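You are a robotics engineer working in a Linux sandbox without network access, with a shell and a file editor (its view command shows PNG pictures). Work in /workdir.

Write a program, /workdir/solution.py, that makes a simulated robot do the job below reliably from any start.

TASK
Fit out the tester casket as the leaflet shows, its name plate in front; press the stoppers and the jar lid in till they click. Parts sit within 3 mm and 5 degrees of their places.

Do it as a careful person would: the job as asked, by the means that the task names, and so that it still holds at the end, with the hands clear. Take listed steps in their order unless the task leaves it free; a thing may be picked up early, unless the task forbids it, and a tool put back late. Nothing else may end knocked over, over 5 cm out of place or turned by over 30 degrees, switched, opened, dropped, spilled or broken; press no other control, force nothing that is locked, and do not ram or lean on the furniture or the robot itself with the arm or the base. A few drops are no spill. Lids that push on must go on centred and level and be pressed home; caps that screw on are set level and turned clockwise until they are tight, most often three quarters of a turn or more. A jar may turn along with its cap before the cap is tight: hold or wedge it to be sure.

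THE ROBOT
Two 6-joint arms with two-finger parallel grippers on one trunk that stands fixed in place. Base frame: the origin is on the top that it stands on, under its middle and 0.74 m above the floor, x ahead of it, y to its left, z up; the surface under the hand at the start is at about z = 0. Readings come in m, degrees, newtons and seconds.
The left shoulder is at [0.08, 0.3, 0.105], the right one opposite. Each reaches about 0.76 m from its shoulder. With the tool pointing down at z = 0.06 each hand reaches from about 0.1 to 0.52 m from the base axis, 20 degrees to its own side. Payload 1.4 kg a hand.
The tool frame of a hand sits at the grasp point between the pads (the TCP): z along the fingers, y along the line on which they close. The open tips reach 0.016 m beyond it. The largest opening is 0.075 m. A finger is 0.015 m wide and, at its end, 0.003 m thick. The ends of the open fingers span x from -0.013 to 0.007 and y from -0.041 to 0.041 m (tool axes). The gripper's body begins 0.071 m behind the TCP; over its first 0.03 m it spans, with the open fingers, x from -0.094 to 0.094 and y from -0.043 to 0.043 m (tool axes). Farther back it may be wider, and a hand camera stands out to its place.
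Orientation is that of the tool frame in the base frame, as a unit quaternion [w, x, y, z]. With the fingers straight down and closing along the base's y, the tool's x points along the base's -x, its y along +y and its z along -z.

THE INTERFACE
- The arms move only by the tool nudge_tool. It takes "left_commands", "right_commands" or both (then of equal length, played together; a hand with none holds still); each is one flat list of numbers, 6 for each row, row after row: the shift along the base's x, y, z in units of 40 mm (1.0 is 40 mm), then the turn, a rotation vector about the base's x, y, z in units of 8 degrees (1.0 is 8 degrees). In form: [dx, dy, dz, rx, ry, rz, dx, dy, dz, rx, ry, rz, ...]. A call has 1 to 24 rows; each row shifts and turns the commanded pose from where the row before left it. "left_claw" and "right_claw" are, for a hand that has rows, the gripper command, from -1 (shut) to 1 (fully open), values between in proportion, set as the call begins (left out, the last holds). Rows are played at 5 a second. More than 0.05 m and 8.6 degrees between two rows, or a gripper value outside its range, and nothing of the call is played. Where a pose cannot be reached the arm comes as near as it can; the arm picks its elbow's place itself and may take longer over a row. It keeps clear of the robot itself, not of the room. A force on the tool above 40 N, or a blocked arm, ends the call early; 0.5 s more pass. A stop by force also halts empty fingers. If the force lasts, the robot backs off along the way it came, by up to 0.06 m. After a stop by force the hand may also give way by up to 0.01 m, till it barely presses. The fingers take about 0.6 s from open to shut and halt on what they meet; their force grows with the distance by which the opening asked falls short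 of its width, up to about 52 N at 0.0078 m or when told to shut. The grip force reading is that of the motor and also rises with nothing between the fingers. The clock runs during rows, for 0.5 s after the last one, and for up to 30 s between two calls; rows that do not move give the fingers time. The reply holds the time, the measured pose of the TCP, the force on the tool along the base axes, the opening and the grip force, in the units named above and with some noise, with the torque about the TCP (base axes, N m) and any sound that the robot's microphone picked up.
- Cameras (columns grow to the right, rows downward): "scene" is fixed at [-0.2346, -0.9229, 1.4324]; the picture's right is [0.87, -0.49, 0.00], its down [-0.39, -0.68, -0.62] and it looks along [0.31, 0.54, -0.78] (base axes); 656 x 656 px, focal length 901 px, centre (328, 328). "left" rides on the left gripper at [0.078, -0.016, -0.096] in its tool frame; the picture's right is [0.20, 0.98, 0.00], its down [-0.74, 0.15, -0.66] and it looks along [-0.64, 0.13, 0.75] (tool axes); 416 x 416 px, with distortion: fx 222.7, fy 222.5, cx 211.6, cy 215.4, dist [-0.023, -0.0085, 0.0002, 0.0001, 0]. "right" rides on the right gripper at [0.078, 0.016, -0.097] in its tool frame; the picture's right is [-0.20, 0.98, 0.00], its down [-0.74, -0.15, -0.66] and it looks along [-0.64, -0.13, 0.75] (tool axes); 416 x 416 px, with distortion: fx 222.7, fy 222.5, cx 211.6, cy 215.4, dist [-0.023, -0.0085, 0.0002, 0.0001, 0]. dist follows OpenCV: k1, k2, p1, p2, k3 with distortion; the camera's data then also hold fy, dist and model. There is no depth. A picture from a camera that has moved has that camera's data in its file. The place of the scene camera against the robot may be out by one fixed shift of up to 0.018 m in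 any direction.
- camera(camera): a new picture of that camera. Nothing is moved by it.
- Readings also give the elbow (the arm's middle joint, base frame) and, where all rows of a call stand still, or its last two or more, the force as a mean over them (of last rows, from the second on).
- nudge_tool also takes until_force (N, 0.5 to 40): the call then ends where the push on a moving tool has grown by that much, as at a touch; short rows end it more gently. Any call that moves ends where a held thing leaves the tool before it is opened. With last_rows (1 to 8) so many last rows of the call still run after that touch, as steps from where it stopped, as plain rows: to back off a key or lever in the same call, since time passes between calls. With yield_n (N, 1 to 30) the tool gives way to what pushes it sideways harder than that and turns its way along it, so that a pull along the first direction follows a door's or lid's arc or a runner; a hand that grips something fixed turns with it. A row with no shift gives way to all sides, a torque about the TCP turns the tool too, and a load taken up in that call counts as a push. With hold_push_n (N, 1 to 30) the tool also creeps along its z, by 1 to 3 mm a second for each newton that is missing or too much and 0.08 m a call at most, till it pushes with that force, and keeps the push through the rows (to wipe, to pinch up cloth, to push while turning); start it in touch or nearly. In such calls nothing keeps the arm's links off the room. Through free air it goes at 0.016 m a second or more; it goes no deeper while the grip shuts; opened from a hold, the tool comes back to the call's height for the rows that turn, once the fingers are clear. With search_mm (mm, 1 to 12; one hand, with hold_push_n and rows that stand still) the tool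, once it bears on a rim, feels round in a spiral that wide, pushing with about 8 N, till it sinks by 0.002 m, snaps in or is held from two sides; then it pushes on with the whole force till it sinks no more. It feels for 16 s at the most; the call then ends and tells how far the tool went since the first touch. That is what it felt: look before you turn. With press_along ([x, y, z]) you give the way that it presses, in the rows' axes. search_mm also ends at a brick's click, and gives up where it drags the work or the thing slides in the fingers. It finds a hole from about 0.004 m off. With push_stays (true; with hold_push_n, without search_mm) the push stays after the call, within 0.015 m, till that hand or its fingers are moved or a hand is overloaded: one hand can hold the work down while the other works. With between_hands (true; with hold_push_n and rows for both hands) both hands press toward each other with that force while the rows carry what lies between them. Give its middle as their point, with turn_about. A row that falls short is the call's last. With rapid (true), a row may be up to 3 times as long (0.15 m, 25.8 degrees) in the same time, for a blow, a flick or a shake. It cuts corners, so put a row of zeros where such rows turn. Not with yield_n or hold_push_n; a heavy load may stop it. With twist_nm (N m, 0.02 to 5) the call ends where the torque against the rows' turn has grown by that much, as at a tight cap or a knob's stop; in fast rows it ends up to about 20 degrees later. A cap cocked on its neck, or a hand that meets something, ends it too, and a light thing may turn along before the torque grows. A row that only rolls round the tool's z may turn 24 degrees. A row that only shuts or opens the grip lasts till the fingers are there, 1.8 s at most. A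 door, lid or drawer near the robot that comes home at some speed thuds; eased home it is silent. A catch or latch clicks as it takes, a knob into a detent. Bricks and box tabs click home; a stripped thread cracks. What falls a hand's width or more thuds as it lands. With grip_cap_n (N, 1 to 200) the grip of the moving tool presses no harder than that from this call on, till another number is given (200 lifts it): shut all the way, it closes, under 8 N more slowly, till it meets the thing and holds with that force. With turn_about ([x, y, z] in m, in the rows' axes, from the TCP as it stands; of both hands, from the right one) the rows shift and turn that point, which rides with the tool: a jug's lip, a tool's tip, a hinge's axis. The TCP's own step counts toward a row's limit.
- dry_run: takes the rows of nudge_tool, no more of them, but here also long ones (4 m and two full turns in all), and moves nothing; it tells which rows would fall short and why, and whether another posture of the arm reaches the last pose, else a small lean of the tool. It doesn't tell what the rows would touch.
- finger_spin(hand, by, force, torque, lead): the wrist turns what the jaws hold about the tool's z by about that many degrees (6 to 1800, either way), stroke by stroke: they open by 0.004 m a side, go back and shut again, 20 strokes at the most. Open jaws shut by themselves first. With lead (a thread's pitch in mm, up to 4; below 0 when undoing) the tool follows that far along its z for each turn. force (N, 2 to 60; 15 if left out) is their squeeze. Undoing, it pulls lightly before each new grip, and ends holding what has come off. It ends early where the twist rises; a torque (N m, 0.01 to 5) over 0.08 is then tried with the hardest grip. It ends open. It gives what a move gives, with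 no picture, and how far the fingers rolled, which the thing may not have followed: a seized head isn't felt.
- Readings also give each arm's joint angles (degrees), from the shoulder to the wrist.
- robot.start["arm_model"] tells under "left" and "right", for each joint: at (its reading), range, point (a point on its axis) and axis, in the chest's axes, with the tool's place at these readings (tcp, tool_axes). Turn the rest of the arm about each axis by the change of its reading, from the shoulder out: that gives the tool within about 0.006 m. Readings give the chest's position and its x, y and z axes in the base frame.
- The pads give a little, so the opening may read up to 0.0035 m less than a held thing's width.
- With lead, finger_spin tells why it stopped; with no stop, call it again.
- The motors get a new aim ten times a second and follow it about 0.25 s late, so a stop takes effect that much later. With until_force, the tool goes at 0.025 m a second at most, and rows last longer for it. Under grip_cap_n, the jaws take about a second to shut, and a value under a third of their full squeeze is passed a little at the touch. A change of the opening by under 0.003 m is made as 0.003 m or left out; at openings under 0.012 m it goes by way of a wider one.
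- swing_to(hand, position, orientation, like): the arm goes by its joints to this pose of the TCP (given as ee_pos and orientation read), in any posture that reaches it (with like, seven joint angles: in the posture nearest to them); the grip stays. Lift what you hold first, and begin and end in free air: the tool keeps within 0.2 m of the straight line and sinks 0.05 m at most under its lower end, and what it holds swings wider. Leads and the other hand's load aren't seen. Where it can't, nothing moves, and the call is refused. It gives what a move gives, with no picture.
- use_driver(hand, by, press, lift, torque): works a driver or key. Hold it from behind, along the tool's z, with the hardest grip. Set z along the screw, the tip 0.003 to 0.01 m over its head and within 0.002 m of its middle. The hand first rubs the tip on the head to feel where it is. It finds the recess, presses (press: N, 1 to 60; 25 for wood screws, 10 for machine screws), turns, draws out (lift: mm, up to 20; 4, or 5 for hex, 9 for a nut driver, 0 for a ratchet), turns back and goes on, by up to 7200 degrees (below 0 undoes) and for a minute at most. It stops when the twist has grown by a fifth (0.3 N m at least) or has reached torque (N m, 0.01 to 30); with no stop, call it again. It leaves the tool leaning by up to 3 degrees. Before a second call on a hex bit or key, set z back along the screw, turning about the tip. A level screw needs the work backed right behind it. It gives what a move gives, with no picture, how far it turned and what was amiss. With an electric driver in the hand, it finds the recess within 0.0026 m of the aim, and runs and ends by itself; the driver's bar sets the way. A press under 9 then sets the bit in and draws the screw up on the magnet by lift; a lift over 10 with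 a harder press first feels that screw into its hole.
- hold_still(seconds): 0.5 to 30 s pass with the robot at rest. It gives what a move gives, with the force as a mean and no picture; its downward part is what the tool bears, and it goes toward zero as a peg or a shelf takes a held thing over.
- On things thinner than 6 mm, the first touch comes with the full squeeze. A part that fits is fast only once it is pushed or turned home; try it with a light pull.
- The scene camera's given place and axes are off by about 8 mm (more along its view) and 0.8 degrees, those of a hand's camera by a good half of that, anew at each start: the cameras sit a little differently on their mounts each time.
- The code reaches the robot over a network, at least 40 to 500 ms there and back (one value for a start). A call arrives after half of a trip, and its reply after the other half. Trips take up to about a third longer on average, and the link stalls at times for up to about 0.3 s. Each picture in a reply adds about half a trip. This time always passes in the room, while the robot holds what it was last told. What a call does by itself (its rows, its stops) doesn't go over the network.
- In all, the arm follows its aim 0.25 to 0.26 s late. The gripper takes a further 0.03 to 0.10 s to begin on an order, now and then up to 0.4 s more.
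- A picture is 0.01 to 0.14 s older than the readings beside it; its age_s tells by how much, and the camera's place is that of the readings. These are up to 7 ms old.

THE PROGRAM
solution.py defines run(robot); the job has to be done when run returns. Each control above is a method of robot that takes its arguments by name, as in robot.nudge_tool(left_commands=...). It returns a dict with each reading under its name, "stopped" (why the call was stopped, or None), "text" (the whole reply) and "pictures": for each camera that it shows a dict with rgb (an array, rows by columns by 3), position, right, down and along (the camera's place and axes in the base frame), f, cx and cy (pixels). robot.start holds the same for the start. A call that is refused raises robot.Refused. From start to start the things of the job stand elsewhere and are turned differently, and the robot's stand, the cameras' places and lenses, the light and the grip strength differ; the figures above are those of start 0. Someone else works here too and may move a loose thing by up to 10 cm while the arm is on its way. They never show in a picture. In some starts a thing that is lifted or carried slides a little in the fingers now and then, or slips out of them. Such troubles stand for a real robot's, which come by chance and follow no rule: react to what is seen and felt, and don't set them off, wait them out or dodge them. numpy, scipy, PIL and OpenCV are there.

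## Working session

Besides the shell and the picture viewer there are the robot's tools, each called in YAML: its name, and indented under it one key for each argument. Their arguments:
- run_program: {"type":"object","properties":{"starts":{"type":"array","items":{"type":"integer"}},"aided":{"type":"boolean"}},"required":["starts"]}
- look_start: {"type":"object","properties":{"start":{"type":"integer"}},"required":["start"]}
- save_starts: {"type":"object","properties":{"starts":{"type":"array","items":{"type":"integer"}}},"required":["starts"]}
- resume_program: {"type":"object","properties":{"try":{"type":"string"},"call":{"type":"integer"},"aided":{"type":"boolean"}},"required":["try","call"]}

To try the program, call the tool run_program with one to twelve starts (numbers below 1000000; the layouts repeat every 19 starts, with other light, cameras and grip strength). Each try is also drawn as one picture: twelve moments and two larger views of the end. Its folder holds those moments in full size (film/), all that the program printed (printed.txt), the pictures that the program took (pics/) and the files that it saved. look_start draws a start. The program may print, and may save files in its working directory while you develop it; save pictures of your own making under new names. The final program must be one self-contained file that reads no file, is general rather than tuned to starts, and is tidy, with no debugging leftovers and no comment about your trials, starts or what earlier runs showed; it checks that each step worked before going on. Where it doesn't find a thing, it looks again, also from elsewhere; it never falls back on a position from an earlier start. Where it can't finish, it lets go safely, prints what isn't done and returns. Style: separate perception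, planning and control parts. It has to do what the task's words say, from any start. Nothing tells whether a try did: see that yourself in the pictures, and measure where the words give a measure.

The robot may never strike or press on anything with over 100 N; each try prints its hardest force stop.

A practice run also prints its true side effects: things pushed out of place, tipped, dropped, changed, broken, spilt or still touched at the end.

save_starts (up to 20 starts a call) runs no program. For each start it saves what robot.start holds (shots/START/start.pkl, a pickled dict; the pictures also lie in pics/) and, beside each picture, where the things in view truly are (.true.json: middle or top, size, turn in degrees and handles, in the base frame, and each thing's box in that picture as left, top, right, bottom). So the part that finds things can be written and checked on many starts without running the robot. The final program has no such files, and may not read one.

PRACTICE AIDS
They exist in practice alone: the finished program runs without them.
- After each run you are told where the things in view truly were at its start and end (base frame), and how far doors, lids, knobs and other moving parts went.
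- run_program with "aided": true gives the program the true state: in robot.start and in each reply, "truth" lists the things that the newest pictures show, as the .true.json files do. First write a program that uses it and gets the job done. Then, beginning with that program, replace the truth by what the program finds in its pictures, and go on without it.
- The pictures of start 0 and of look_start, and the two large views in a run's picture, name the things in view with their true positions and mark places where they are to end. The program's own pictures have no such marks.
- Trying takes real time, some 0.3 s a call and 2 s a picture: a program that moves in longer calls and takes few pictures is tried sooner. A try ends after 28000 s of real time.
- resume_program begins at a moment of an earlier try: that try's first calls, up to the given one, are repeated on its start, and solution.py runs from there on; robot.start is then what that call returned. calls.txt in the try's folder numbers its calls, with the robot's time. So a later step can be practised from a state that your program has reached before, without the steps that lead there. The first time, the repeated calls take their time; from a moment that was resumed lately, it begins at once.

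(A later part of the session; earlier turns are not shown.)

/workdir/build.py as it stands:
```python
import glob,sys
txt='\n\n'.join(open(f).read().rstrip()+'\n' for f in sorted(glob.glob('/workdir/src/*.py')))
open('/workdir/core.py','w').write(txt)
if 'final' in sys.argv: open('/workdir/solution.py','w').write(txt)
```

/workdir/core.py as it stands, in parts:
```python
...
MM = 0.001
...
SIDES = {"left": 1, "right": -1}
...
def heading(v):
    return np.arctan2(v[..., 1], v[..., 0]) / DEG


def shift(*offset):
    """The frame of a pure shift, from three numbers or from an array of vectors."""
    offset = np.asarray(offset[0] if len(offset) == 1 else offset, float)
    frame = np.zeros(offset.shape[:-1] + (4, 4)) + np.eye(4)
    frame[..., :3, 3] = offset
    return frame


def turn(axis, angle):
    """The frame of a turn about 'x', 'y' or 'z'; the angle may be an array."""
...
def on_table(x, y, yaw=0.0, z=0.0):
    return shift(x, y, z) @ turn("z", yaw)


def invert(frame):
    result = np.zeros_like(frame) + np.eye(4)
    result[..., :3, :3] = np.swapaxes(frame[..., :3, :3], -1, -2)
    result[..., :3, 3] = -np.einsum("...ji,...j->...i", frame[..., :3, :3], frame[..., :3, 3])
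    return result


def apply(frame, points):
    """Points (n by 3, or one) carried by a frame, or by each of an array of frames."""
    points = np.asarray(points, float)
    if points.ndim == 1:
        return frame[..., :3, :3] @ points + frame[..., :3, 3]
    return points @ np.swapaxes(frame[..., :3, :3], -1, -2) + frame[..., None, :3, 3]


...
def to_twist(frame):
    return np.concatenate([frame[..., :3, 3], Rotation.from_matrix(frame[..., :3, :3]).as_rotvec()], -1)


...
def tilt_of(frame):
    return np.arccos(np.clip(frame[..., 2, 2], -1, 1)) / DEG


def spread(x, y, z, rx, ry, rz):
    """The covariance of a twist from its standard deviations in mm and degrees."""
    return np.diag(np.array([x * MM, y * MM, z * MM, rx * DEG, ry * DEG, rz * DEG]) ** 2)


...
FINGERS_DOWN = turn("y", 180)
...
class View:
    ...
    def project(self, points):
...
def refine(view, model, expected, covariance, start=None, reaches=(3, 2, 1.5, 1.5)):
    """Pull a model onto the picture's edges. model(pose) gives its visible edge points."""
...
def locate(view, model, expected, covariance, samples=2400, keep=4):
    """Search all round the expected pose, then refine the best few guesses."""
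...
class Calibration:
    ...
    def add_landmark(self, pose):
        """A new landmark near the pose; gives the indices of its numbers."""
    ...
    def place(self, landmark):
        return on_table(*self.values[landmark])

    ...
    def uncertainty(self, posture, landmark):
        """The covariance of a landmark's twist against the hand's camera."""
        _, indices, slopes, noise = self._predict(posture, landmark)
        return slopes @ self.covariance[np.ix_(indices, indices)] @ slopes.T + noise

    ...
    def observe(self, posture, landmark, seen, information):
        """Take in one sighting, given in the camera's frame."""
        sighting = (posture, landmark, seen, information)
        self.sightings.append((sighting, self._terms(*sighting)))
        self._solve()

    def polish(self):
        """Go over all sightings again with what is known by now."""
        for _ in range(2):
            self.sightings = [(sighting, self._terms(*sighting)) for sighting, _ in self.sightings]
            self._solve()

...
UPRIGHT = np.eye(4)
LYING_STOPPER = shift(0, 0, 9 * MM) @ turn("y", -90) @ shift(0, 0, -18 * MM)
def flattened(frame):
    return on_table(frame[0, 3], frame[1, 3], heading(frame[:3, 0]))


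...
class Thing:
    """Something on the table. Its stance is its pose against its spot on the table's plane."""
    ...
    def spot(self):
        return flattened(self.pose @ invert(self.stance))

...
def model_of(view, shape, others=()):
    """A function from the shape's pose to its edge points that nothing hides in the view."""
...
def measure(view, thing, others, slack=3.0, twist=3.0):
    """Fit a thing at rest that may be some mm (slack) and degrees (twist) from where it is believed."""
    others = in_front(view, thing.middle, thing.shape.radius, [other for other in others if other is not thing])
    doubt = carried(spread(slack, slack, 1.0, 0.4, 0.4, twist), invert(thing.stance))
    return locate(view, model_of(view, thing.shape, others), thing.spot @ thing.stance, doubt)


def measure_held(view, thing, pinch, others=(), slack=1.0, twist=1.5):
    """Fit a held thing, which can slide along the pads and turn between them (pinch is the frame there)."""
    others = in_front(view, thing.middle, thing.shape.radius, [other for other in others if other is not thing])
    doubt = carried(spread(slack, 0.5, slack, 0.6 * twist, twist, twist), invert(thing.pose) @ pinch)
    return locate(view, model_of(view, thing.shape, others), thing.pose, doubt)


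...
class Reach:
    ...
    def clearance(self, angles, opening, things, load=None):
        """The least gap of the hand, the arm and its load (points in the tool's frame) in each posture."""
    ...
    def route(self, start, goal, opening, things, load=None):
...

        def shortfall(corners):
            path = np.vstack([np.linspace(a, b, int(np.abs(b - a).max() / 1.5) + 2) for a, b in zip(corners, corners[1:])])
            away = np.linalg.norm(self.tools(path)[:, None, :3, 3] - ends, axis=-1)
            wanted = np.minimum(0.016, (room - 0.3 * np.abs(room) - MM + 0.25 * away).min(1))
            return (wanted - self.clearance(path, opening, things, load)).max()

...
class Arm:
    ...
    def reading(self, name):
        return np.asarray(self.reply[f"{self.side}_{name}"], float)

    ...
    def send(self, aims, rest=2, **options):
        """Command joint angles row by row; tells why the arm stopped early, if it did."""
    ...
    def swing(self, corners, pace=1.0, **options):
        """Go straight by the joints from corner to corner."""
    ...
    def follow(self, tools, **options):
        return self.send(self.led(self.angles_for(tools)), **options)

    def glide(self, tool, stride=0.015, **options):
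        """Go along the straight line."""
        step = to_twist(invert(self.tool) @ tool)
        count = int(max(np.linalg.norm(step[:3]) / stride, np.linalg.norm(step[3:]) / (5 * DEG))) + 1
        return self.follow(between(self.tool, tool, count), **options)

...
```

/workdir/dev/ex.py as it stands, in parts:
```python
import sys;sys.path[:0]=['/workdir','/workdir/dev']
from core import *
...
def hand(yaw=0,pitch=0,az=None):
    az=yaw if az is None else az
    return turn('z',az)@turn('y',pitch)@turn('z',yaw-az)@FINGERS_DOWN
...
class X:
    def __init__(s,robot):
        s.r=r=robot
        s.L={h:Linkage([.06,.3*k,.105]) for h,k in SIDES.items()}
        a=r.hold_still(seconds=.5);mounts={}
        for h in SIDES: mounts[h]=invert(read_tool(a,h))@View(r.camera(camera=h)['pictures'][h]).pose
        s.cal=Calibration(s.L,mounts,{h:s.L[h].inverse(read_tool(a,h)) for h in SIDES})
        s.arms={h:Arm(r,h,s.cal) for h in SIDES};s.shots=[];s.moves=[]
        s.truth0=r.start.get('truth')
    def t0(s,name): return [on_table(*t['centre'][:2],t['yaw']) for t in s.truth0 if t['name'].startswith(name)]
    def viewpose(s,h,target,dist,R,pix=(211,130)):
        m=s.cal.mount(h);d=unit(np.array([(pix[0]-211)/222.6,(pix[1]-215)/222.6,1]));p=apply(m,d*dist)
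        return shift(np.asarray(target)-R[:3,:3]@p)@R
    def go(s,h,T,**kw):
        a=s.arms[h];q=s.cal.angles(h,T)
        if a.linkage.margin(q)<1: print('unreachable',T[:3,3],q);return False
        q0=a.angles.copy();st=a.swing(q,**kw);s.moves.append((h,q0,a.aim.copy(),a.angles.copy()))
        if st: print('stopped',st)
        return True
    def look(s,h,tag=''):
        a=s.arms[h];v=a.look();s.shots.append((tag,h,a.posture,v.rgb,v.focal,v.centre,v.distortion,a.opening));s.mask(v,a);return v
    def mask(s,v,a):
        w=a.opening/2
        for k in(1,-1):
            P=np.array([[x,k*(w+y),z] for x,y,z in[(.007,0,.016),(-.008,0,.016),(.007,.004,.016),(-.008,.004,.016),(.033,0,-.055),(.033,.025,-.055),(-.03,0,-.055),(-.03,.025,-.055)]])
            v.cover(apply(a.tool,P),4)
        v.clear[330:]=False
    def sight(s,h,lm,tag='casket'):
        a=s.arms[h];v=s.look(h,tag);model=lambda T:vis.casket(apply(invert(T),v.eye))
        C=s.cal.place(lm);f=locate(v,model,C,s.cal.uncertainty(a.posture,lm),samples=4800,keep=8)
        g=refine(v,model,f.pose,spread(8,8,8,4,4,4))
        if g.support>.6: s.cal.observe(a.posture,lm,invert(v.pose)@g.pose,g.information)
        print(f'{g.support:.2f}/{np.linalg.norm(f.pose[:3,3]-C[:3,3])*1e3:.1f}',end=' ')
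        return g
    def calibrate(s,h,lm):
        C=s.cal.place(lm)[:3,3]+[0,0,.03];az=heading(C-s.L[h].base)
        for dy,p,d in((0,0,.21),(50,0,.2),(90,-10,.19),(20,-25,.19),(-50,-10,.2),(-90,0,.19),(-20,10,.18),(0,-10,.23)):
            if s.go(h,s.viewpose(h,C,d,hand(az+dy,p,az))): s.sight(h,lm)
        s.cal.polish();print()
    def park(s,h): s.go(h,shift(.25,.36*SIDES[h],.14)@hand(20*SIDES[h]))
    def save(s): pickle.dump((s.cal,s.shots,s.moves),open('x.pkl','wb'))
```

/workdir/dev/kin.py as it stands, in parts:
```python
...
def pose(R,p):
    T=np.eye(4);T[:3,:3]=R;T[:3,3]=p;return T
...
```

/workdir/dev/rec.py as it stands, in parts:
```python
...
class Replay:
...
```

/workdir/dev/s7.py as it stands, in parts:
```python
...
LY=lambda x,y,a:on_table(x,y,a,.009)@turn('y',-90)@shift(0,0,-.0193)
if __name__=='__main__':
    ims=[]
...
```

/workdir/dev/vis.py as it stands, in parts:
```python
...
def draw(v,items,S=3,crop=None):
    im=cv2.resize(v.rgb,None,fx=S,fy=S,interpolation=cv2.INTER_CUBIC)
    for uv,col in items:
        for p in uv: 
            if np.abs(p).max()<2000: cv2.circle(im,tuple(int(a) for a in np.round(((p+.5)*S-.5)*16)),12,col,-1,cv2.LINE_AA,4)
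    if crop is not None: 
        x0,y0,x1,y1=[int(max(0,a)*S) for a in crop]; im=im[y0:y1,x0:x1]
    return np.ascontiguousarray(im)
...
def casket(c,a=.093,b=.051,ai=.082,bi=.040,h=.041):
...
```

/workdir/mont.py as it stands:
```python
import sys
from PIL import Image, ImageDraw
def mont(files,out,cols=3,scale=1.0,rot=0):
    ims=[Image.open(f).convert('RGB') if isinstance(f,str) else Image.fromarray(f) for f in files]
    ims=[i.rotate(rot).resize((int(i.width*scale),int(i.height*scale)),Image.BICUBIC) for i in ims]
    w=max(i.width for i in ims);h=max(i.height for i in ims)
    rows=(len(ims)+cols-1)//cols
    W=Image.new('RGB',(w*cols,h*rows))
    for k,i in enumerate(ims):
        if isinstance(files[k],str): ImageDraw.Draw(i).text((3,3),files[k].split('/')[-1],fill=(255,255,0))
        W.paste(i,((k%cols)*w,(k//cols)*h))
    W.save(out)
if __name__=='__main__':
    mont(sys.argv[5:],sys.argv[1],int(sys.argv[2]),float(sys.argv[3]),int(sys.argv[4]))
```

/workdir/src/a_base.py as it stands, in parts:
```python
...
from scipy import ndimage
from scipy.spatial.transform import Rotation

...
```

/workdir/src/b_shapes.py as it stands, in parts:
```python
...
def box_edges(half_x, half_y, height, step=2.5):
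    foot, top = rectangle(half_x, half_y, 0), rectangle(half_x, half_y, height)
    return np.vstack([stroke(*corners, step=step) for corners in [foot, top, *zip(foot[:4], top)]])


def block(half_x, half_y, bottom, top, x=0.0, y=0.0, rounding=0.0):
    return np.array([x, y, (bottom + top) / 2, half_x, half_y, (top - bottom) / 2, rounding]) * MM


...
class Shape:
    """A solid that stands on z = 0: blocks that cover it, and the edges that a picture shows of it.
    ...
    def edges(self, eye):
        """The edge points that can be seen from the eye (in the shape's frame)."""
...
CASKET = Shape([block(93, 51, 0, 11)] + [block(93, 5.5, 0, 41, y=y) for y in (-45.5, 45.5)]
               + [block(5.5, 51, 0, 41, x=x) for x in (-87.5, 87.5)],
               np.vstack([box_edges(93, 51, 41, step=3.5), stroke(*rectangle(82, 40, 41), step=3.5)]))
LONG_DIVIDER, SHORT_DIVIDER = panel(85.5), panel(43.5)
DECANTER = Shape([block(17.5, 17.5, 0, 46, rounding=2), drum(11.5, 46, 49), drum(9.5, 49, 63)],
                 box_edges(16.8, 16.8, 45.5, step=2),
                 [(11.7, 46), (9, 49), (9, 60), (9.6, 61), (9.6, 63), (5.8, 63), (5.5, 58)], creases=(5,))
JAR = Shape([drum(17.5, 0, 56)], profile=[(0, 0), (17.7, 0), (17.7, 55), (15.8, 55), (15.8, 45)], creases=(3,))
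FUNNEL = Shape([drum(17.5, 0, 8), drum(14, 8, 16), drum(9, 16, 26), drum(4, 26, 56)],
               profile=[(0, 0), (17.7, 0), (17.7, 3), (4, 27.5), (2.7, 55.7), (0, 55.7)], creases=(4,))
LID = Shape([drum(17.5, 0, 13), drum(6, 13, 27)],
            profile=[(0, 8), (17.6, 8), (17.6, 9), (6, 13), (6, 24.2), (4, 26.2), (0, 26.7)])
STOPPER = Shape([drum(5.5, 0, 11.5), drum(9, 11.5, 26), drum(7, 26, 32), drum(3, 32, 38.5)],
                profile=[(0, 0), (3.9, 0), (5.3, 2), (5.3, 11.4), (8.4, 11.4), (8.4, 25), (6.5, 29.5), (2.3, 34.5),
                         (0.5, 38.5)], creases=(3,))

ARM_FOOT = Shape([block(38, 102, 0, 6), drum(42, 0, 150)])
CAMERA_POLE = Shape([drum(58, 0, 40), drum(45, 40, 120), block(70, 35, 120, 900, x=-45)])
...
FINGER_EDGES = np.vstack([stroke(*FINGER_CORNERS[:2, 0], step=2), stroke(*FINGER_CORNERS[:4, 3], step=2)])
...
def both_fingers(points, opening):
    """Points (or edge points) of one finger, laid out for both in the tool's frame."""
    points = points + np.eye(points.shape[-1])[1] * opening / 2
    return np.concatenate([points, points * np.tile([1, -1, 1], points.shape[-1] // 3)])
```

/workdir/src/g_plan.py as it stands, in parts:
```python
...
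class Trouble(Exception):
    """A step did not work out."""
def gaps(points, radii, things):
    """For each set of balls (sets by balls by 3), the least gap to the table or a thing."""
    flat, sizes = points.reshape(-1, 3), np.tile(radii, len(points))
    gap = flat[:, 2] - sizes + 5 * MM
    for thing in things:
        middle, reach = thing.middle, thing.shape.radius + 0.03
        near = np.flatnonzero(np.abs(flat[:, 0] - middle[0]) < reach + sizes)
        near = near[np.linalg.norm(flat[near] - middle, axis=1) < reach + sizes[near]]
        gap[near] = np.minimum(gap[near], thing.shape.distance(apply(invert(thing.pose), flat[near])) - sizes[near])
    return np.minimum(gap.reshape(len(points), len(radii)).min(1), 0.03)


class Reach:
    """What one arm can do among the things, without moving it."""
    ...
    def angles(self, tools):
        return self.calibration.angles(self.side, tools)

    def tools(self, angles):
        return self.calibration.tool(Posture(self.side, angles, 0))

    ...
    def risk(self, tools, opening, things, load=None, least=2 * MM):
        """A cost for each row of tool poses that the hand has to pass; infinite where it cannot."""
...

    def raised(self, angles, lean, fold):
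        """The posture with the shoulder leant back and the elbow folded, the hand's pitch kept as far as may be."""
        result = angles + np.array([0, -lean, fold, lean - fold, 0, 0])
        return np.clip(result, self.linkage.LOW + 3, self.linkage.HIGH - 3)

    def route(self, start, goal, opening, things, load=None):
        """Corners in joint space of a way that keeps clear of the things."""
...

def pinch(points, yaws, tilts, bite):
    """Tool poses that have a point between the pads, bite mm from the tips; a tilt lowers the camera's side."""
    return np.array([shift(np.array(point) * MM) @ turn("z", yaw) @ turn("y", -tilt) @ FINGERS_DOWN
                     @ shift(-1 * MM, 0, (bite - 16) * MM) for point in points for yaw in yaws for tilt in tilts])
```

View /workdir/v/a.png

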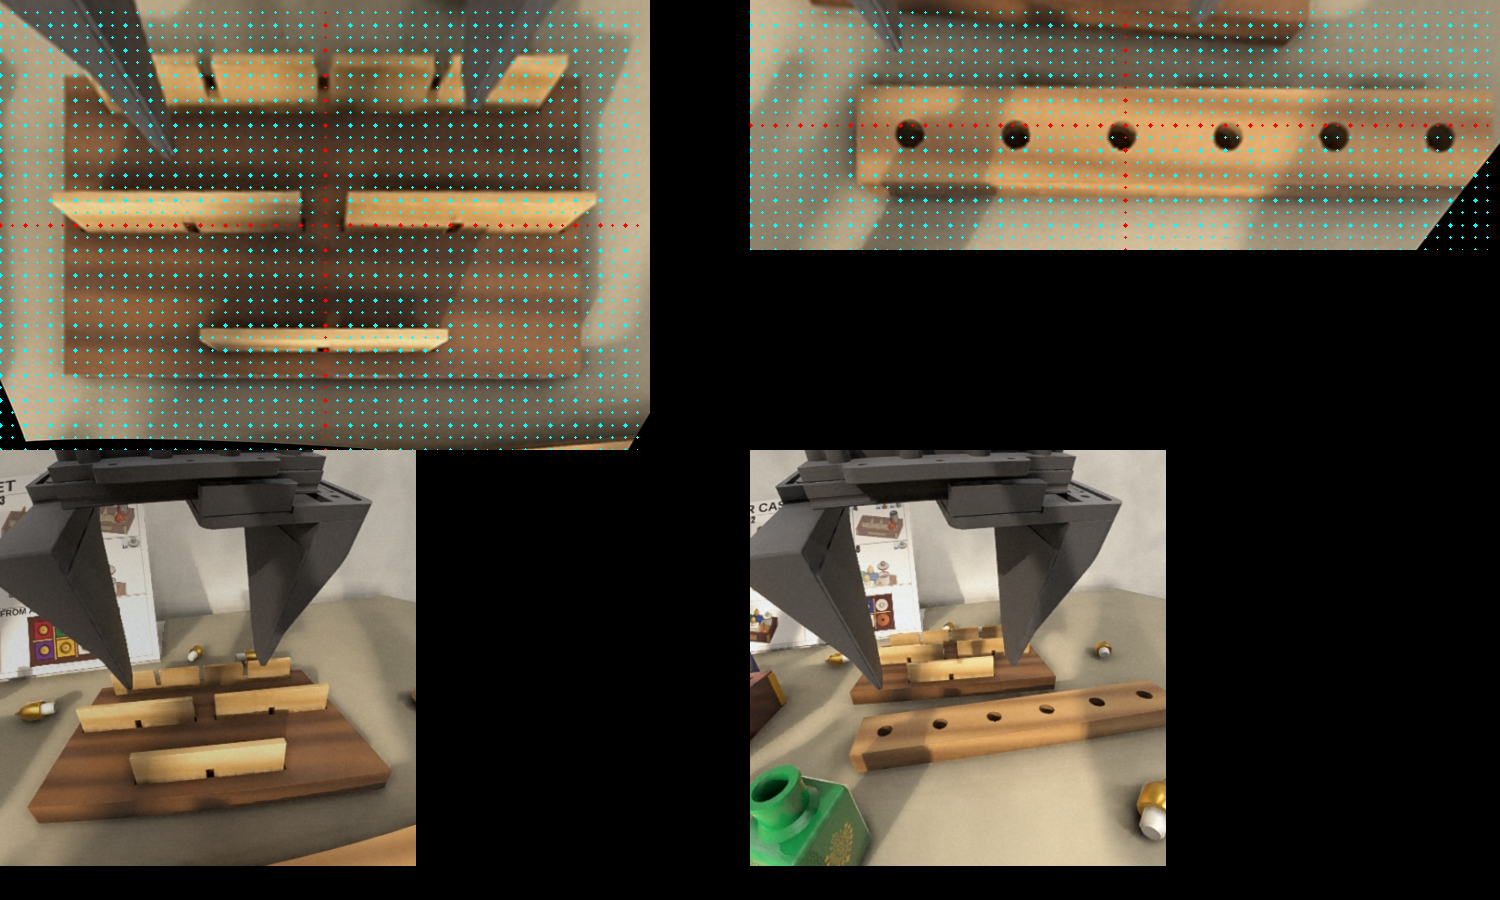

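```bash
cd /workdir
python3 - <<'E'
s=open('src/g_plan.py').read()
s=s.replace("gap = flat[:, 2] - sizes + 5 * MM","gap = flat[:, 2] - np.where(sizes > 0, sizes, -6 * MM)")
s=s[:s.index('def pinch(')].rstrip()+'\n'
open('src/g_plan.py','w').write(s)
s=open('src/b_shapes.py').read()
s=s.replace('''ARM_FOOT =''','''DIVIDER_RACK = Shape([block(104, 60, 0, 18)], box_edges(104, 60, 18, step=5))
STOPPER_RACK = Shape([block(126, 19, 0, 20)], box_edges(126, 19, 20, step=5))
ARM_FOOT =''')
open('src/b_shapes.py','w').write(s)
E
cat > src/h_grasp.py <<'E'
# ======================================================================================
# Planning: grasps and places
# ======================================================================================

ALL_ROUND = np.arange(0, 360, 15)


@dataclass
class Grasp:
    """A way to hold a part."""

    pinch: np.ndarray  # the tool's axes at the point between the pads, in the part's frame
    bite: float  # how far that point is from the fingertips
    width: float  # of the part there
    cost: float

    @property
    def tool(self):
        return self.pinch @ shift(-1 * MM, 0, self.bite - 16 * MM)


def grasps(frame, yaws, tilts, bite, width):
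    """Grasps from above the frame. tilts maps each tilt, which lowers the camera's side, to its cost."""
    return [Grasp(frame @ turn("z", yaw) @ turn("y", -tilt) @ FINGERS_DOWN, bite * MM, width * MM, cost)
            for yaw in yaws for tilt, cost in tilts.items()]


def at(x, y, z):
    return shift(x * MM, y * MM, z * MM)


def upwards(height):
    return shift(0, 0, height)
E
python3 build.py; python3 - <<'E'
s=open('dev/ex.py').read()
s=s.replace("s.mask(v,a);return v","return v")
s=s.replace("model=lambda T:vis.casket(apply(invert(T),v.eye))","model=model_of(v,CASKET)")
s=s.replace("a.swing(q,**kw)","a.swing(q,**kw)")
a=s.index("    def calibrate");b=s.index("    def park")
s=s[:a]+'''    def fingers(s,h):
        a=s.arms[h];v=s.look(h);v.clear[:]=True;E=both_fingers(FINGER_EDGES,a.opening)
        f=locate(v,lambda T:E,a.tool,s.cal.uncertainty(a.posture,None));f=refine(v,lambda T:E,f.pose,spread(3,3,3,2,2,2))
        if f.support>.7: s.cal.observe(a.posture,None,invert(v.pose)@f.pose,f.information)
        print(f'F{f.support:.2f}',end=' ')
    def calibrate(s,h,lm,n=7):
        C=s.cal.place(lm)[:3,3]+[0,0,.03];az=heading(C-s.L[h].base);R=s.R[h]
        T=np.array([s.viewpose(h,C,d,hand(az+dy,p,az)@turn('x',sd)) for dy in range(-100,101,25) for p in(-40,-25,-10,0) for sd in(-20,0,20) for d in(.18,.21)])
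        T=T[(T[:,2,3]>.095)];T=T[np.isfinite(R.risk(T[:,None],.075,s.things,least=.015))];Q=R.angles(T);used=[]
        for k in range(n):
            d=np.min([np.linalg.norm((Q-u)*[1,1,1,1,1.5,.6],axis=1) for u in used],0) if used else -np.abs(Q[:,4:]).sum(1)
            q=Q[d.argmax()];used.append(q);s.travel(h,R.tools(q))
            if k in(0,3): s.fingers(h)
            s.sight(h,lm)
        s.cal.polish();print()
    def travel(s,h,T,load=None,ignore=None,pace=1):
        a=s.arms[h];R=s.R[h];st=a.swing(R.route(a.angles,R.angles(T),a.opening,[t for t in s.things if t is not ignore],load),pace)
        if st: print('stopped',st)
    def settle(s,h,T,tol=.0008,n=3):
        a=s.arms[h]
        for i in range(n):
            e=np.linalg.norm(a.tool[:3,3]-T[:3,3])
            if e<tol: break
            a.follow(T[None])
        return np.linalg.norm(a.tool[:3,3]-T[:3,3])*1e3
    def world(s):
        SH={'tester':CASKET,'long':LONG_DIVIDER,'short':SHORT_DIVIDER,'oudh':JAR,'copper':FUNNEL,'decanter':STOPPER};s.things=[]
        for t in s.truth0:
            n=t['name'].split()[0];sh=SH.get(n,DECANTER);st=shift(0,0,.007) if 'divider' in t['name'] else LYING_STOPPER if n=='decanter' else UPRIGHT
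            s.things.append(Thing(n,sh,on_table(*t['centre'][:2],t['yaw'])@st,st))
        s.things+=[Thing('rack',DIVIDER_RACK,s.t0('long')[0]@shift(0,-.048,0)),Thing('pole',CAMERA_POLE,on_table(-.005,0))]+[Thing('foot',ARM_FOOT,on_table(.06,.3*k)) for k in(1,-1)]
        s.R={h:Reach(h,s.cal) for h in SIDES}
    def get(s,n,k=0): return [t for t in s.things if t.name==n][k]
    def rep(s,h,tag):
        a=s.arms[h];print(s.r.n,tag,'tool',(a.tool[:3,3]*1e3).round(1),'lag',(a.aim-a.angles).round(1),'F',a.reading('ft_force'),'w %.1f'%(a.opening*1e3),a.reading('grasp_force'),a.reply['stopped'] or '',{k:v for k,v in a.reply.items() if k not in s.r.start and 'joints allow' not in k and 'mean force' not in k} or '')
    def show(s,v,items,name,k=70,S=4):
        c=np.clip(v.project(apply(items[0][1],items[0][0].middle)),k,416-k)
        im=vis.draw(v,[(v.project(apply(T,sh.edges(apply(invert(T),v.eye))[::2,:3])),(0,255,0)) for sh,T in items],S,(c[0]-k,c[1]-k,c[0]+k,c[1]+k))[::-1,::-1]
        cv2.imwrite(f'o{s.r.n:03d}_{name}.png',np.ascontiguousarray(im[...,::-1]))
'''+s[b:]
s=s.replace("s.truth0=r.start.get('truth')","s.truth0=r.start.get('truth');s.world()")
s=s.replace("def park(s,h): s.go(h,shift(.25,.36*SIDES[h],.14)@hand(20*SIDES[h]))","def park(s,h): s.travel(h,shift(.2,.46*SIDES[h],.14)@hand(50*SIDES[h]))")
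open('dev/ex.py','w').write(s)
E
cat > solution.py <<'E'
import sys; sys.path.insert(0,'/workdir/dev')
from ex import *
def run(robot):
    r=rec.Rec(robot);x=X(r);lm=x.cal.add_landmark(x.t0('tester')[0]);h='right';a=x.arms[h];R=x.R[h]
    x.things+=[Thing('holes',STOPPER_RACK,on_table(.306,-.33,-90)),Thing('lid',LID,on_table(.116,.121)),Thing('s',STOPPER,on_table(.235,-.37,180)@LYING_STOPPER)]
    x.park('left');x.calibrate(h,lm)
    st=x.get('decanter',1);others=[t for t in x.things if t is not st];F=at(0,0,18)@turn('y',90)
    def best(G,poses,lift,opening):
        T=np.array([[p@g.tool,upwards(lift)@p@g.tool] for g in G for p in poses]);c=R.risk(T,opening,others).reshape(len(G),-1)+np.array([g.cost for g in G])[:,None]
        return c.min(1),c.argmin(1)
    def take(g,thing):
        a.grip(.036);x.travel(h,upwards(.035)@thing.pose@g.tool)
        v=x.look(h);f=measure(v,thing,x.things,3,5);thing.pose=f.pose;x.show(v,[(thing.shape,f.pose)],'pre');print('seen',f.support,f.pose[:3,3]*1e3)
        T=thing.pose@g.tool;a.glide(T,.008);print('settle',x.settle(h,T));x.rep(h,'down');a.grip(0,grip_cap_n=25);a.send(a.aim[None]);x.rep(h,'gripped')
        grip=invert(a.tool)@thing.pose;grip[1,3]-=(grip@g.pinch)[1,3]
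        a.glide(upwards(.035)@a.tool);thing.pose=a.tool@grip
        v=x.look(h);f=measure_held(v,thing,thing.pose@g.pinch);x.show(v,[(thing.shape,f.pose)],'held');print('held',f.support,f.count,to_twist(invert(thing.pose)@f.pose)*[1e3,1e3,1e3,57,57,57])
        return invert(a.tool)@f.pose
    G=grasps(F,(0,180),{0:0,15:.2},6,18);c0,_=best(G,[st.pose],.035,.036)
    GT=grasps(F,(0,),{45:0},4.5,18)
    spots=[on_table(px,py,yw)@LYING_STOPPER for px in np.arange(.1,.3,.03) for py in np.arange(-.15,.1,.03) for yw in range(0,360,30)]
    spots=[p for p in spots if gaps(apply(p,STOPPER.corners)[None]+[0,0,.01],np.zeros(len(STOPPER.corners)),others)[0]>.015]
    c,k=best(GT,spots,.035,.036);spot=spots[k[0]];c1,_=best(G,[spot],.035,.036);print(c0,c1,c,spot[:3,3],heading(-spot[:3,2]))
    g=G[(c0+c1).argmin()];grip=take(g,st)
    T=spot@invert(grip);x.travel(h,upwards(.035)@T,apply(grip,STOPPER.skin),st);a.glide(T,.008);x.settle(h,T);x.rep(h,'laid');a.grip(.036);a.send(a.aim[None]);st.pose=spot;a.glide(upwards(.035)@T)
    g=GT[0];grip=take(g,st);x.save()
    for name in('red',):
        d=x.get(name);goals=[d.pose@at(0,0,63-5)@turn('z',y) for y in range(0,360,10)]
        c,k=best(GT,goals,.03,.03);goal=goals[k[0]];print('goal',c,R.angles(goal@invert(grip)))
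        load=apply(grip,STOPPER.skin);x.travel(h,upwards(.03)@goal@invert(grip),load,st)
        for dz in(.03,.012,.009):
            v=x.look(h);st.pose=a.tool@grip;f=measure_held(v,st,st.pose@g.pinch);st.pose=f.pose;grip=invert(a.tool)@f.pose
            e=measure(v,d,x.things,2,2);d.pose=e.pose;x.show(v,[(STOPPER,f.pose),(DECANTER,e.pose)],'hover')
            print('hover',f.support,e.support,e.count,'plug',apply(invert(d.pose),st.pose[:3,3])*1e3,tilt_of(st.pose))
            goal=shift(apply(d.pose,[0,0,.058]))@flattened(goal)@shift(0,0,0);goal[:3,3]=apply(d.pose,[0,0,.058])
            T=upwards(min(dz,.009))@goal@invert(grip);a.glide(T,.005);print('settle',x.settle(h,T,.0005))
        for dz in(.004,0,-.004,-.008):
            a.glide(upwards(dz)@goal@invert(grip),.002);x.rep(h,'in');print('   plug',apply(invert(d.pose)@a.tool@grip,[0,0,0])*1e3)
        v=x.look(h);x.show(v,[(STOPPER,a.tool@grip),(DECANTER,d.pose)],'in')
        a.follow(a.tool[None]);a.grip(.03);a.send(a.aim[None]);a.glide(upwards(.02)@a.tool@shift(0,0,-.03))
        st.pose=d.pose@at(0,0,57);st.stance=at(0,0,57);G=grasps(at(0,0,18),ALL_ROUND,{0:0},5,18);others.remove(d);c,_=best(G,[st.pose],.035,.036);g=G[c.argmin()]
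        a.grip(.04);x.travel(h,upwards(.035)@st.pose@g.tool);v=x.look(h);d.pose=measure(v,d,x.things,2,2).pose
        f=locate(v,model_of(v,STOPPER,[d]),d.pose@at(0,0,57),spread(.5,.5,3,3,3,.1));x.show(v,[(STOPPER,f.pose),(DECANTER,d.pose)],'set');print('set',f.support,apply(invert(d.pose),f.pose[:3,3])*1e3,tilt_of(f.pose))
        st.pose=shift(f.pose[:3,3]-st.pose[:3,3])@st.pose;T=st.pose@g.tool;a.glide(T,.008);x.settle(h,T);a.grip(0,grip_cap_n=200);a.send(a.aim[None]);x.rep(h,'gripped')
        for dz in(5,10,15,20,25,30):
            a.send(R.angles(upwards(-dz*MM)@T)[None]);x.rep(h,'press')
        a.send(a.angles[None]);a.grip(.04);a.send(a.aim[None]);a.glide(upwards(.035)@T);v=x.look(h);d.pose=measure(v,d,x.things,2,2).pose
        f=locate(v,model_of(v,STOPPER,[d]),d.pose@at(0,0,54),spread(.5,.5,3,3,3,.1));x.show(v,[(STOPPER,f.pose),(DECANTER,d.pose)],'set');print('set',f.support,apply(invert(d.pose),f.pose[:3,3])*1e3,tilt_of(f.pose))
    x.save();print('\n'*3)
E
```

```text
(no output)
```

run_program:
  starts: [7]
  aided: true

```text
start 7: the program crashed; ended at 73 s after 42 calls; force stops 0; side effects: none; picture: runs/008_start7/film.png
truly, at the start (base frame, m): tester casket middle [0.34, -0.002, 0.021], turned -91.0 degrees; long divider middle [0.468, -0.289, 0.022], turned -95.0 degrees; short divider middle [0.424, -0.233, 0.022], turned -95.0 degrees; short divider middle [0.416, -0.337, 0.022], turned -95.0 degrees; short divider middle [0.372, -0.281, 0.022], turned -95.0 degrees; red decanter middle [0.197, -0.089, 0.032], turned 41.0 degrees; green decanter middle [0.232, -0.205, 0.032], turned 162.0 degrees; blue decanter middle [0.453, 0.003, 0.032], turned -175.0 degrees; purple decanter middle [0.385, 0.184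, 0.032], turned 161.0 degrees; yellow decanter middle [0.282, 0.266, 0.032], turned 140.0 degrees; white decanter middle [0.494, 0.236, 0.032], turned 47.0 degrees; oudh jar middle [0.243, 0.133, 0.028], turned -97.0 degrees; copper funnel middle [0.452, 0.38, 0.028], turned 117.0 degrees; decanter stopper middle [0.474, -0.126, 0.009], turned -86.0 degrees; decanter stopper middle [0.229, -0.032, 0.009], turned 133.0 degrees; decanter stopper middle [0.527, -0.356, 0.009], turned 84.0 degrees
truly, at the end (base frame, m): tester casket middle [0.34, -0.002, 0.021], turned -91.0 degrees; long divider middle [0.468, -0.289, 0.022], turned -95.0 degrees; short divider middle [0.424, -0.233, 0.022], turned -95.0 degrees; short divider middle [0.416, -0.337, 0.022], turned -95.0 degrees; short divider middle [0.372, -0.281, 0.022], turned -95.0 degrees; red decanter middle [0.197, -0.089, 0.032], turned 41.0 degrees; green decanter middle [0.232, -0.205, 0.032], turned 162.0 degrees; blue decanter middle [0.453, 0.003, 0.032], turned -175.0 degrees; purple decanter middle [0.385, 0.184, 0.032], turned 161.0 degrees; yellow decanter middle [0.282, 0.266, 0.032], turned 140.0 degrees; white decanter middle [0.494, 0.236, 0.032], turned 47.0 degrees; oudh jar middle [0.243, 0.133, 0.028], turned -97.0 degrees; copper funnel middle [0.452, 0.38, 0.028], turned 117.0 degrees; decanter stopper middle [0.474, -0.126, 0.009], turned -86.0 degrees; decanter stopper middle [0.094, 0.053, 0.009], turned -120.0 degrees; decanter stopper middle [0.527, -0.356, 0.009], turned 84.0 degrees
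F0.98 0.90/9.7 0.96/1.6 0.96/2.5 F0.93 0.86/0.5 0.92/0.3 0.83/0.7 0.88/1.1 
[0.305 0.584 0.478 0.907] [ inf  inf 0.74  inf] [0.387] [0.084 0.069 0.009] 150.0
seen 0.8928571428571429 [217.51  -17.976   7.842]
settle 1.2855597698234262
29 down tool [230.3 -31.9  16.6] lag [-0.3 -0.5  0.1  0.1  0.2 -0.1] F [ 1.   2.1 -0.4] w 35.9 0.1  
31 gripped tool [230.2 -32.   16.6] lag [-0.3 -0.5  0.1  0.2  0.2  0. ] F [ 0.1  0.5 -0.3] w 16.5 23.5  
held 0.9130434782608695 46 [-0.244  0.009  0.221  0.299  0.525 -0.   ]
38 laid tool [100.6  59.9  16.7] lag [-0.3 -0.8  0.8 -0.5  0.6  0.2] F [0.5 4.1 0.9] w 16.5 24.3  
Traceback (most recent call last):
  File "solution.py", line 26, in run
    g=GT[0];grip=take(g,st);x.save()
                 ~~~~^^^^^^
  File "solution.py", line 12, in take
    a.grip(.036);x.travel(h,upwards(.035)@thing.pose@g.tool)
                 ~~~~~~~~^^^^^^^^^^^^^^^^^^^^^^^^^^^^^^^^^^^
  File "/workdir/dev/ex.py", line 59, in travel
    a=s.arms[h];R=s.R[h];st=a.swing(R.route(a.angles,R.angles(T),a.opening,[t for t in s.things if t is not ignore],load),pace)
                                    ~~~~~~~^^^^^^^^^^^^^^^^^^^^^^^^^^^^^^^^^^^^^^^^^^^^^^^^^^^^^^^^^^^^^^^^^^^^^^^^^^^^^^
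  File "/workdir/core.py", line 788, in route
    raise Trouble(f"no clear way for the {self.side} arm")
core.Trouble: no clear way for the right arm
```

```bash
cd /workdir; ls runs/008_start7 runs/008_start7/film; python3 mont.py v/a.png 4 0.6 0 runs/008_start7/o*.png $(ls runs/008_start7/film/* | tail -2)
```

```text
runs/008_start7:
calls.txt
film
film.png
o025_pre.png
o033_held.png
pics
printed.txt
rec.pkl
solution.py

runs/008_start7/film:
00_0s.png
01_7s.png
02_12s.png
03_18s.png
04_26s.png
05_36s.png
06_43s.png
07_50s.png
08_56s.png
09_63s.png
10_68s.png
11_73s.png
```

View /workdir/v/a.png

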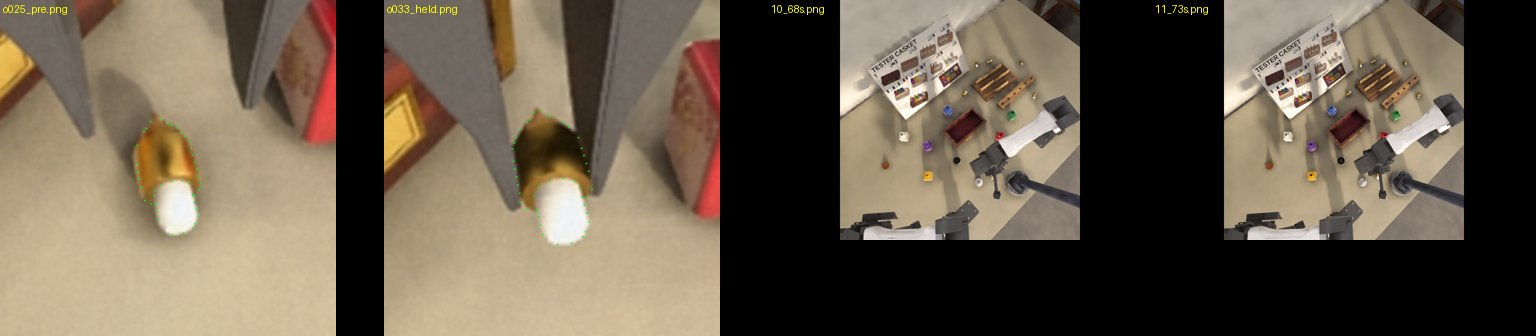

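```bash
cd /workdir; cat > dev/replay.py <<'E'
import sys,os,runpy,traceback;sys.path[:0]=['/workdir','/workdir/dev']
import rec
def replay(run,stop=None,prog=None):
    os.makedirs('/tmp/rp',exist_ok=True);os.chdir('/tmp/rp');os.system('rm -f /tmp/rp/*')
    rec.Rec=lambda r:r
    try: runpy.run_path(prog or f'/workdir/runs/{run}/solution.py')['run'](rec.Replay(run,stop))
    except BaseException as e:
        print('ended:',repr(e));tb=e.__traceback__;L={}
        if not isinstance(e,rec.End): traceback.print_exc(limit=-4)
        while tb: L[tb.tb_frame.f_code.co_name]=tb.tb_frame.f_locals;tb=tb.tb_next
        return L
if __name__=='__main__': replay(sys.argv[1],prog=sys.argv[2] if len(sys.argv)>2 else None)
E
cd dev; python3 - <<'E'
from replay import *
L=replay('008_start7')['route'];print(L['start'],L['goal'],L['room'],[round(L['shortfall'](c),3) for c in L['options'][:22]])
import numpy as np
p=np.linspace(L['start'],L['goal'],12);print(L['self'].tools(p)[:,:3,3]);print([(t.name,L['self'].clearance(p,.036,[t]).min().round(3)) for t in L['things']])
E
```

```text
F0.98 0.90/9.7 0.96/1.6 0.96/2.5 F0.93 0.86/0.5 0.92/0.3 0.83/0.7 0.88/1.1 
[0.305 0.584 0.478 0.907] [ inf  inf 0.74  inf] [0.387] [0.084 0.069 0.009] 150.0
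seen 0.8928571428571429 [217.51  -17.976   7.842]
settle 1.2855597698234262
29 down tool [230.3 -31.9  16.6] lag [-0.3 -0.5  0.1  0.1  0.2 -0.1] F [ 1.   2.1 -0.4] w 35.9 0.1  
31 gripped tool [230.2 -32.   16.6] lag [-0.3 -0.5  0.1  0.2  0.2  0. ] F [ 0.1  0.5 -0.3] w 16.5 23.5  
held 0.9130434782608695 46 [-0.244  0.009  0.221  0.299  0.525 -0.   ]
38 laid tool [100.6  59.9  16.7] lag [-0.3 -0.8  0.8 -0.5  0.6  0.2] F [0.5 4.1 0.9] w 16.5 24.3  
ended: Trouble('no clear way for the right arm')
[  77.325   16.327  101.51    59.596    1.86  -112.061] [ 69.556  12.965 110.201  45.146  45.422  72.292] [0.024 0.024] [np.float64(0.044), np.float64(0.045), np.float64(0.049), np.float64(0.05), np.float64(0.047), np.float64(0.054), np.float64(0.057), np.float64(0.049), np.float64(0.06), np.float64(0.061), np.float64(0.051), np.float64(0.054), np.float64(0.052), np.float64(0.048), np.float64(0.06), np.float64(0.061), np.float64(0.052), np.float64(0.051), np.float64(0.051), np.float64(0.055), np.float64(0.051), np.float64(0.051)]
[[0.101 0.06  0.053]
 [0.09  0.051 0.054]
 [0.082 0.042 0.057]
 [0.078 0.034 0.058]
 [0.078 0.026 0.059]
 [0.08  0.02  0.058]
 [0.084 0.018 0.056]
 [0.09  0.019 0.054]
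 [0.095 0.023 0.051]
 [0.101 0.031 0.05 ]
 [0.104 0.043 0.05 ]
 [0.106 0.056 0.053]]
[('tester', np.float64(0.03)), ('long', np.float64(0.03)), ('short', np.float64(0.03)), ('short', np.float64(0.03)), ('short', np.float64(0.03)), ('red', np.float64(0.011)), ('green', np.float64(0.03)), ('blue', np.float64(0.03)), ('purple', np.float64(0.03)), ('yellow', np.float64(0.03)), ('white', np.float64(0.03)), ('oudh', np.float64(0.03)), ('copper', np.float64(0.03)), ('decanter', np.float64(0.03)), ('decanter', np.float64(0.013)), ('decanter', np.float64(0.03)), ('rack', np.float64(0.03)), ('pole', np.float64(-0.025)), ('foot', np.float64(0.03)), ('foot', np.float64(0.03)), ('holes', np.float64(0.03)), ('lid', np.float64(0.03)), ('s', np.float64(0.03))]Traceback (most recent call last):
  File "/workdir/runs/008_start7/solution.py", line 26, in run
    g=GT[0];grip=take(g,st);x.save()
                 ~~~~^^^^^^
  File "/workdir/runs/008_start7/solution.py", line 12, in take
    a.grip(.036);x.travel(h,upwards(.035)@thing.pose@g.tool)
                 ~~~~~~~~^^^^^^^^^^^^^^^^^^^^^^^^^^^^^^^^^^^
  File "/workdir/dev/ex.py", line 59, in travel
    a=s.arms[h];R=s.R[h];st=a.swing(R.route(a.angles,R.angles(T),a.opening,[t for t in s.things if t is not ignore],load),pace)
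                                    ~~~~~~~^^^^^^^^^^^^^^^^^^^^^^^^^^^^^^^^^^^^^^^^^^^^^^^^^^^^^^^^^^^^^^^^^^^^^^^^^^^^^^
  File "/workdir/core.py", line 788, in route
    raise Trouble(f"no clear way for the {self.side} arm")
core.Trouble: no clear way for the right arm
```

```bash
cd /workdir; python3 - <<'E'
s=open('src/g_plan.py').read()
a=s.index('    def raised(')
s=s[:a]+'''    def _vias(self, start, goal):
        """Postures over both ends and over the way between them, with the hand's pitch kept as far as may be."""
        random = np.random.default_rng(0)
        lifts = np.array([(6, 0), (12, 4), (20, 10), (30, 22), (18, -6), (35, 10), (45, 35)])
        lifts = np.vstack([lifts, lifts, random.uniform((2, -10), (45, 35), (70, 2))])
        shares = np.r_[np.zeros(7), np.ones(7), random.choice([0, 0, 0.5, 1, 1], 70)]
        vias = start + shares[:, None] * (goal - start) + lifts @ [[0, -1, 0, 1, 0, 0], [0, 0, 1, -1, 0, 0]]
        vias[14:] += random.normal(size=(70, 6)) * [20, 0, 0, 4, 8, 20]
        return np.clip(vias, self.linkage.LOW + 3, self.linkage.HIGH - 3)

    def route(self, start, goal, opening, things, load=None):
        """Corners in joint space of a way that keeps clear of the things."""
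        ends = self.tools(np.array([start, goal]))[:, :3, 3]
        room = self.clearance(np.array([start, goal]), opening, things, load)

        def shortfall(path):
            away = np.linalg.norm(self.tools(path)[:, None, :3, 3] - ends, axis=-1)
            wanted = np.minimum(0.016, (room - 0.3 * np.abs(room) - MM + 0.25 * away).min(1))
            return wanted - self.clearance(path, opening, things, load)

        vias = self._vias(start, goal)
        corners = np.vstack([start, goal, vias[shortfall(vias) <= 0]])
        costs = 10 + np.linalg.norm((corners[:, None] - corners) * [1, 1, 1, 0.6, 0.6, 0.4], axis=-1)
        checked = set()
        while len(checked) < 400:
            lengths, previous = dijkstra(costs, indices=1, return_predecessors=True)
            if np.isinf(lengths[0]):
                break
            way = [0]
            while way[-1] != 1:
                way.append(previous[way[-1]])
            leg = next((leg for leg in zip(way, way[1:]) if leg not in checked), None)
            if leg is None:
                return corners[way[1:]]
            first, last = corners[list(leg)]
            short = shortfall(np.linspace(first, last, int(np.abs(last - first).max() / 1.5) + 2)).max()
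            if short > 0:
                costs[leg] = costs[leg[::-1]] = costs[leg] + (3e4 * short if short < 0.007 else np.inf)
            checked |= {leg, leg[::-1]}
        raise Trouble(f"no clear way for the {self.side} arm")
'''
open('src/g_plan.py','w').write(s)
s=open('src/a_base.py').read()
s=s.replace("from scipy.spatial.transform","from scipy.sparse.csgraph import dijkstra\nfrom scipy.spatial.transform")
open('src/a_base.py','w').write(s)
s=open('solution.py').read()
s=s.replace("for px in np.arange(.1,.3,.03) for py in np.arange(-.15,.1,.03)","for px in np.arange(.16,.3,.02) for py in np.arange(-.15,.1,.02)").replace("f=measure(v,thing,x.things,3,5)","f=measure(v,thing,x.things,6,8)")
open('solution.py','w').write(s)
E
python3 build.py; cd dev; time python3 replay.py 008_start7 | tail -2
```

```text
38 laid tool [100.8  59.3  16.8] lag [ 0.4 -0.7  0.  -0.5  0.5  0. ] F [0.5 4.1 0.9] w 16.5 24.3  
ended: End('end of record')
real	0m3.719s
user	0m3.833s
sys	0m0.180s
```

run_program:
  starts: [7]
  aided: true

```text
start 7: the program ran to its end; ended at 150 s after 98 calls; force stops 0; side effects: none; picture: runs/009_start7/film.png
truly, at the start (base frame, m): tester casket middle [0.34, -0.002, 0.021], turned -91.0 degrees; long divider middle [0.468, -0.289, 0.022], turned -95.0 degrees; short divider middle [0.424, -0.233, 0.022], turned -95.0 degrees; short divider middle [0.416, -0.337, 0.022], turned -95.0 degrees; short divider middle [0.372, -0.281, 0.022], turned -95.0 degrees; red decanter middle [0.197, -0.089, 0.032], turned 41.0 degrees; green decanter middle [0.232, -0.205, 0.032], turned 162.0 degrees; blue decanter middle [0.453, 0.003, 0.032], turned -175.0 degrees; purple decanter middle [0.385, 0.184, 0.032],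 turned 161.0 degrees; yellow decanter middle [0.282, 0.266, 0.032], turned 140.0 degrees; white decanter middle [0.494, 0.236, 0.032], turned 47.0 degrees; oudh jar middle [0.243, 0.133, 0.028], turned -97.0 degrees; copper funnel middle [0.452, 0.38, 0.028], turned 117.0 degrees; decanter stopper middle [0.474, -0.126, 0.009], turned -86.0 degrees; decanter stopper middle [0.229, -0.032, 0.009], turned 133.0 degrees; decanter stopper middle [0.527, -0.356, 0.009], turned 84.0 degrees
truly, at the end (base frame, m): tester casket middle [0.327, 0.056, 0.021], turned -90.0 degrees; long divider middle [0.468, -0.289, 0.022], turned -95.0 degrees; short divider middle [0.424, -0.233, 0.022], turned -95.0 degrees; short divider middle [0.416, -0.337, 0.022], turned -95.0 degrees; short divider middle [0.372, -0.281, 0.022], turned -95.0 degrees; red decanter middle [0.203, -0.087, 0.032], turned 30.0 degrees; green decanter middle [0.232, -0.205, 0.032], turned 162.0 degrees; blue decanter middle [0.453, 0.003, 0.032], turned -175.0 degrees; purple decanter middle [0.385, 0.184, 0.032], turned 161.0 degrees; yellow decanter middle [0.282, 0.266, 0.032], turned 140.0 degrees; white decanter middle [0.494, 0.236, 0.032], turned 47.0 degrees; oudh jar middle [0.243, 0.133, 0.028], turned -97.0 degrees; copper funnel middle [0.452, 0.38, 0.028], turned 117.0 degrees; decanter stopper middle [0.474, -0.126, 0.009], turned -86.0 degrees; decanter stopper middle [0.202, -0.088, 0.077], turned -172.0 degrees; decanter stopper middle [0.527, -0.356, 0.009], turned 84.0 degrees
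.5776942750370723
29 down tool [230.3 -28.1  19.1] lag [-0.1 -0.5 -0.1  0.4  0.1  0.4] F [ 0.3  2.2 -0.8] w 35.9 0.1  
31 gripped tool [230.1 -28.1  19.1] lag [-0.1 -0.5  0.   0.3 -0.   0.1] F [1.5 2.5 0.1] w 16.3 22.9  
held 0.7073170731707317 41 [-0.744 -1.197 -0.854 -0.517  0.528 -0.004]
38 laid tool [239.4 -10.7  20.2] lag [ 0.3 -0.6  0.3 -0.8 -0.4 -0.6] F [2.4 3.1 1. ] w 16.3 23.2  
seen 0.9411764705882353 [255.724  -5.599   9.594]
settle 0.9832345766467553
48 down tool [230.4  -6.1  18.9] lag [ 0.3 -0.6  0.2 -0.4 -0.6 -0.6] F [ 1.3  0.9 -0.3] w 36.5 0.0  
50 gripped tool [230.5  -4.9  19.7] lag [ 0.  -0.7  0.2 -0.3 -0.1 -0.1] F [0.4 0.4 0.2] w 16.0 24.6  
held 1.0 17 [-0.642 -0.187 -0.058 -0.802  0.252 -0.375]
goal [0.351] [ 97.719  -6.055 137.832  53.522 -42.829  76.97 ]
hover 0.8888888888888888 0.9583333333333334 48 plug [-5.015 -4.087 86.061] 0.9013933155493843
settle 0.3782905232351774
hover 0.85 0.8674698795180723 83 plug [ 0.357 -0.443 67.469] 0.4194839477465695
settle 0.3142998845112283
hover 0.9047619047619048 0.8333333333333334 84 plug [ 0.944 -0.449 66.78 ] 0.20276330428331907
settle 1.8883304998171229
69 in tool [189.2 -84.1  85.9] lag [ 0.5  0.4  0.5 -0.2 -0.2 -0.4] F [0.6 0.  1.3] w 16.0 24.3  
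   plug [ 0.38  -0.944 60.827]
70 in tool [188.8 -83.9  84.5] lag [ 0.2  0.8  0.7 -0.7  0.9 -0.4] F [0.6 0.8 5.1] w 16.0 24.7  
   plug [ 0.372 -0.511 59.406]
71 in tool [191.6 -83.   84.1] lag [-0.1  0.8  0.7 -0.5  2.4 -0.3] F [-0.7 -2.9  3.6] w 16.0 25.1  
   plug [ 3.582 -1.972 59.278]
72 in tool [191.8 -81.3  84.1] lag [ 0.3  1.   1.3 -1.   2.9 -0.4] F [-1.1  0.9  5.7] w 16.0 24.5  
   plug [ 5.163 -0.78  59.325]
set 0.7714285714285715 [ 0.688 -0.392 63.754] 4.6091713950142275
87 gripped tool [218.6 -84.2  71.1] lag [ 3.4 -4.9 -1.6  5.  -1.  -3.2] F [ 1.2 -0.2 -1.4] w 0.0 38.8  
88 press tool [220.7 -82.3  68.5] lag [ 3.  -4.3 -0.1  4.3 -0.5 -2.8] F [-0.1 -0.7  1.7] w 0.0 39.7  
89 press tool [221.  -82.5  63.9] lag [ 3.  -4.6  0.3  4.  -0.4 -2.8] F [-0.4 -0.1  1.9] w 0.0 40.0  
90 press tool [220.8 -82.2  60.4] lag [ 2.9 -4.6  0.6  3.7 -0.4 -2.7] F [ 0.3 -0.5  4.5] w 0.0 39.7  
91 press tool [220.8 -82.3  60.2] lag [ 3.  -4.3  1.4  2.7 -0.5 -2.6] F [1.7 1.6 7.6] w 0.0 39.8  
92 press tool [220.6 -82.1  59.9] lag [ 3.  -4.   2.2  1.7 -0.5 -2.7] F [ 2.9  2.2 13.5] w 0.0 39.6  
93 press tool [220.5 -82.   59.5] lag [ 3.3 -3.5  2.8  1.  -1.1 -3. ] F [ 2.7  1.1 14.7] w 0.0 39.6  
set 0.7049180327868853 [ 0.078  0.118 54.706] 1.944179761706697
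```

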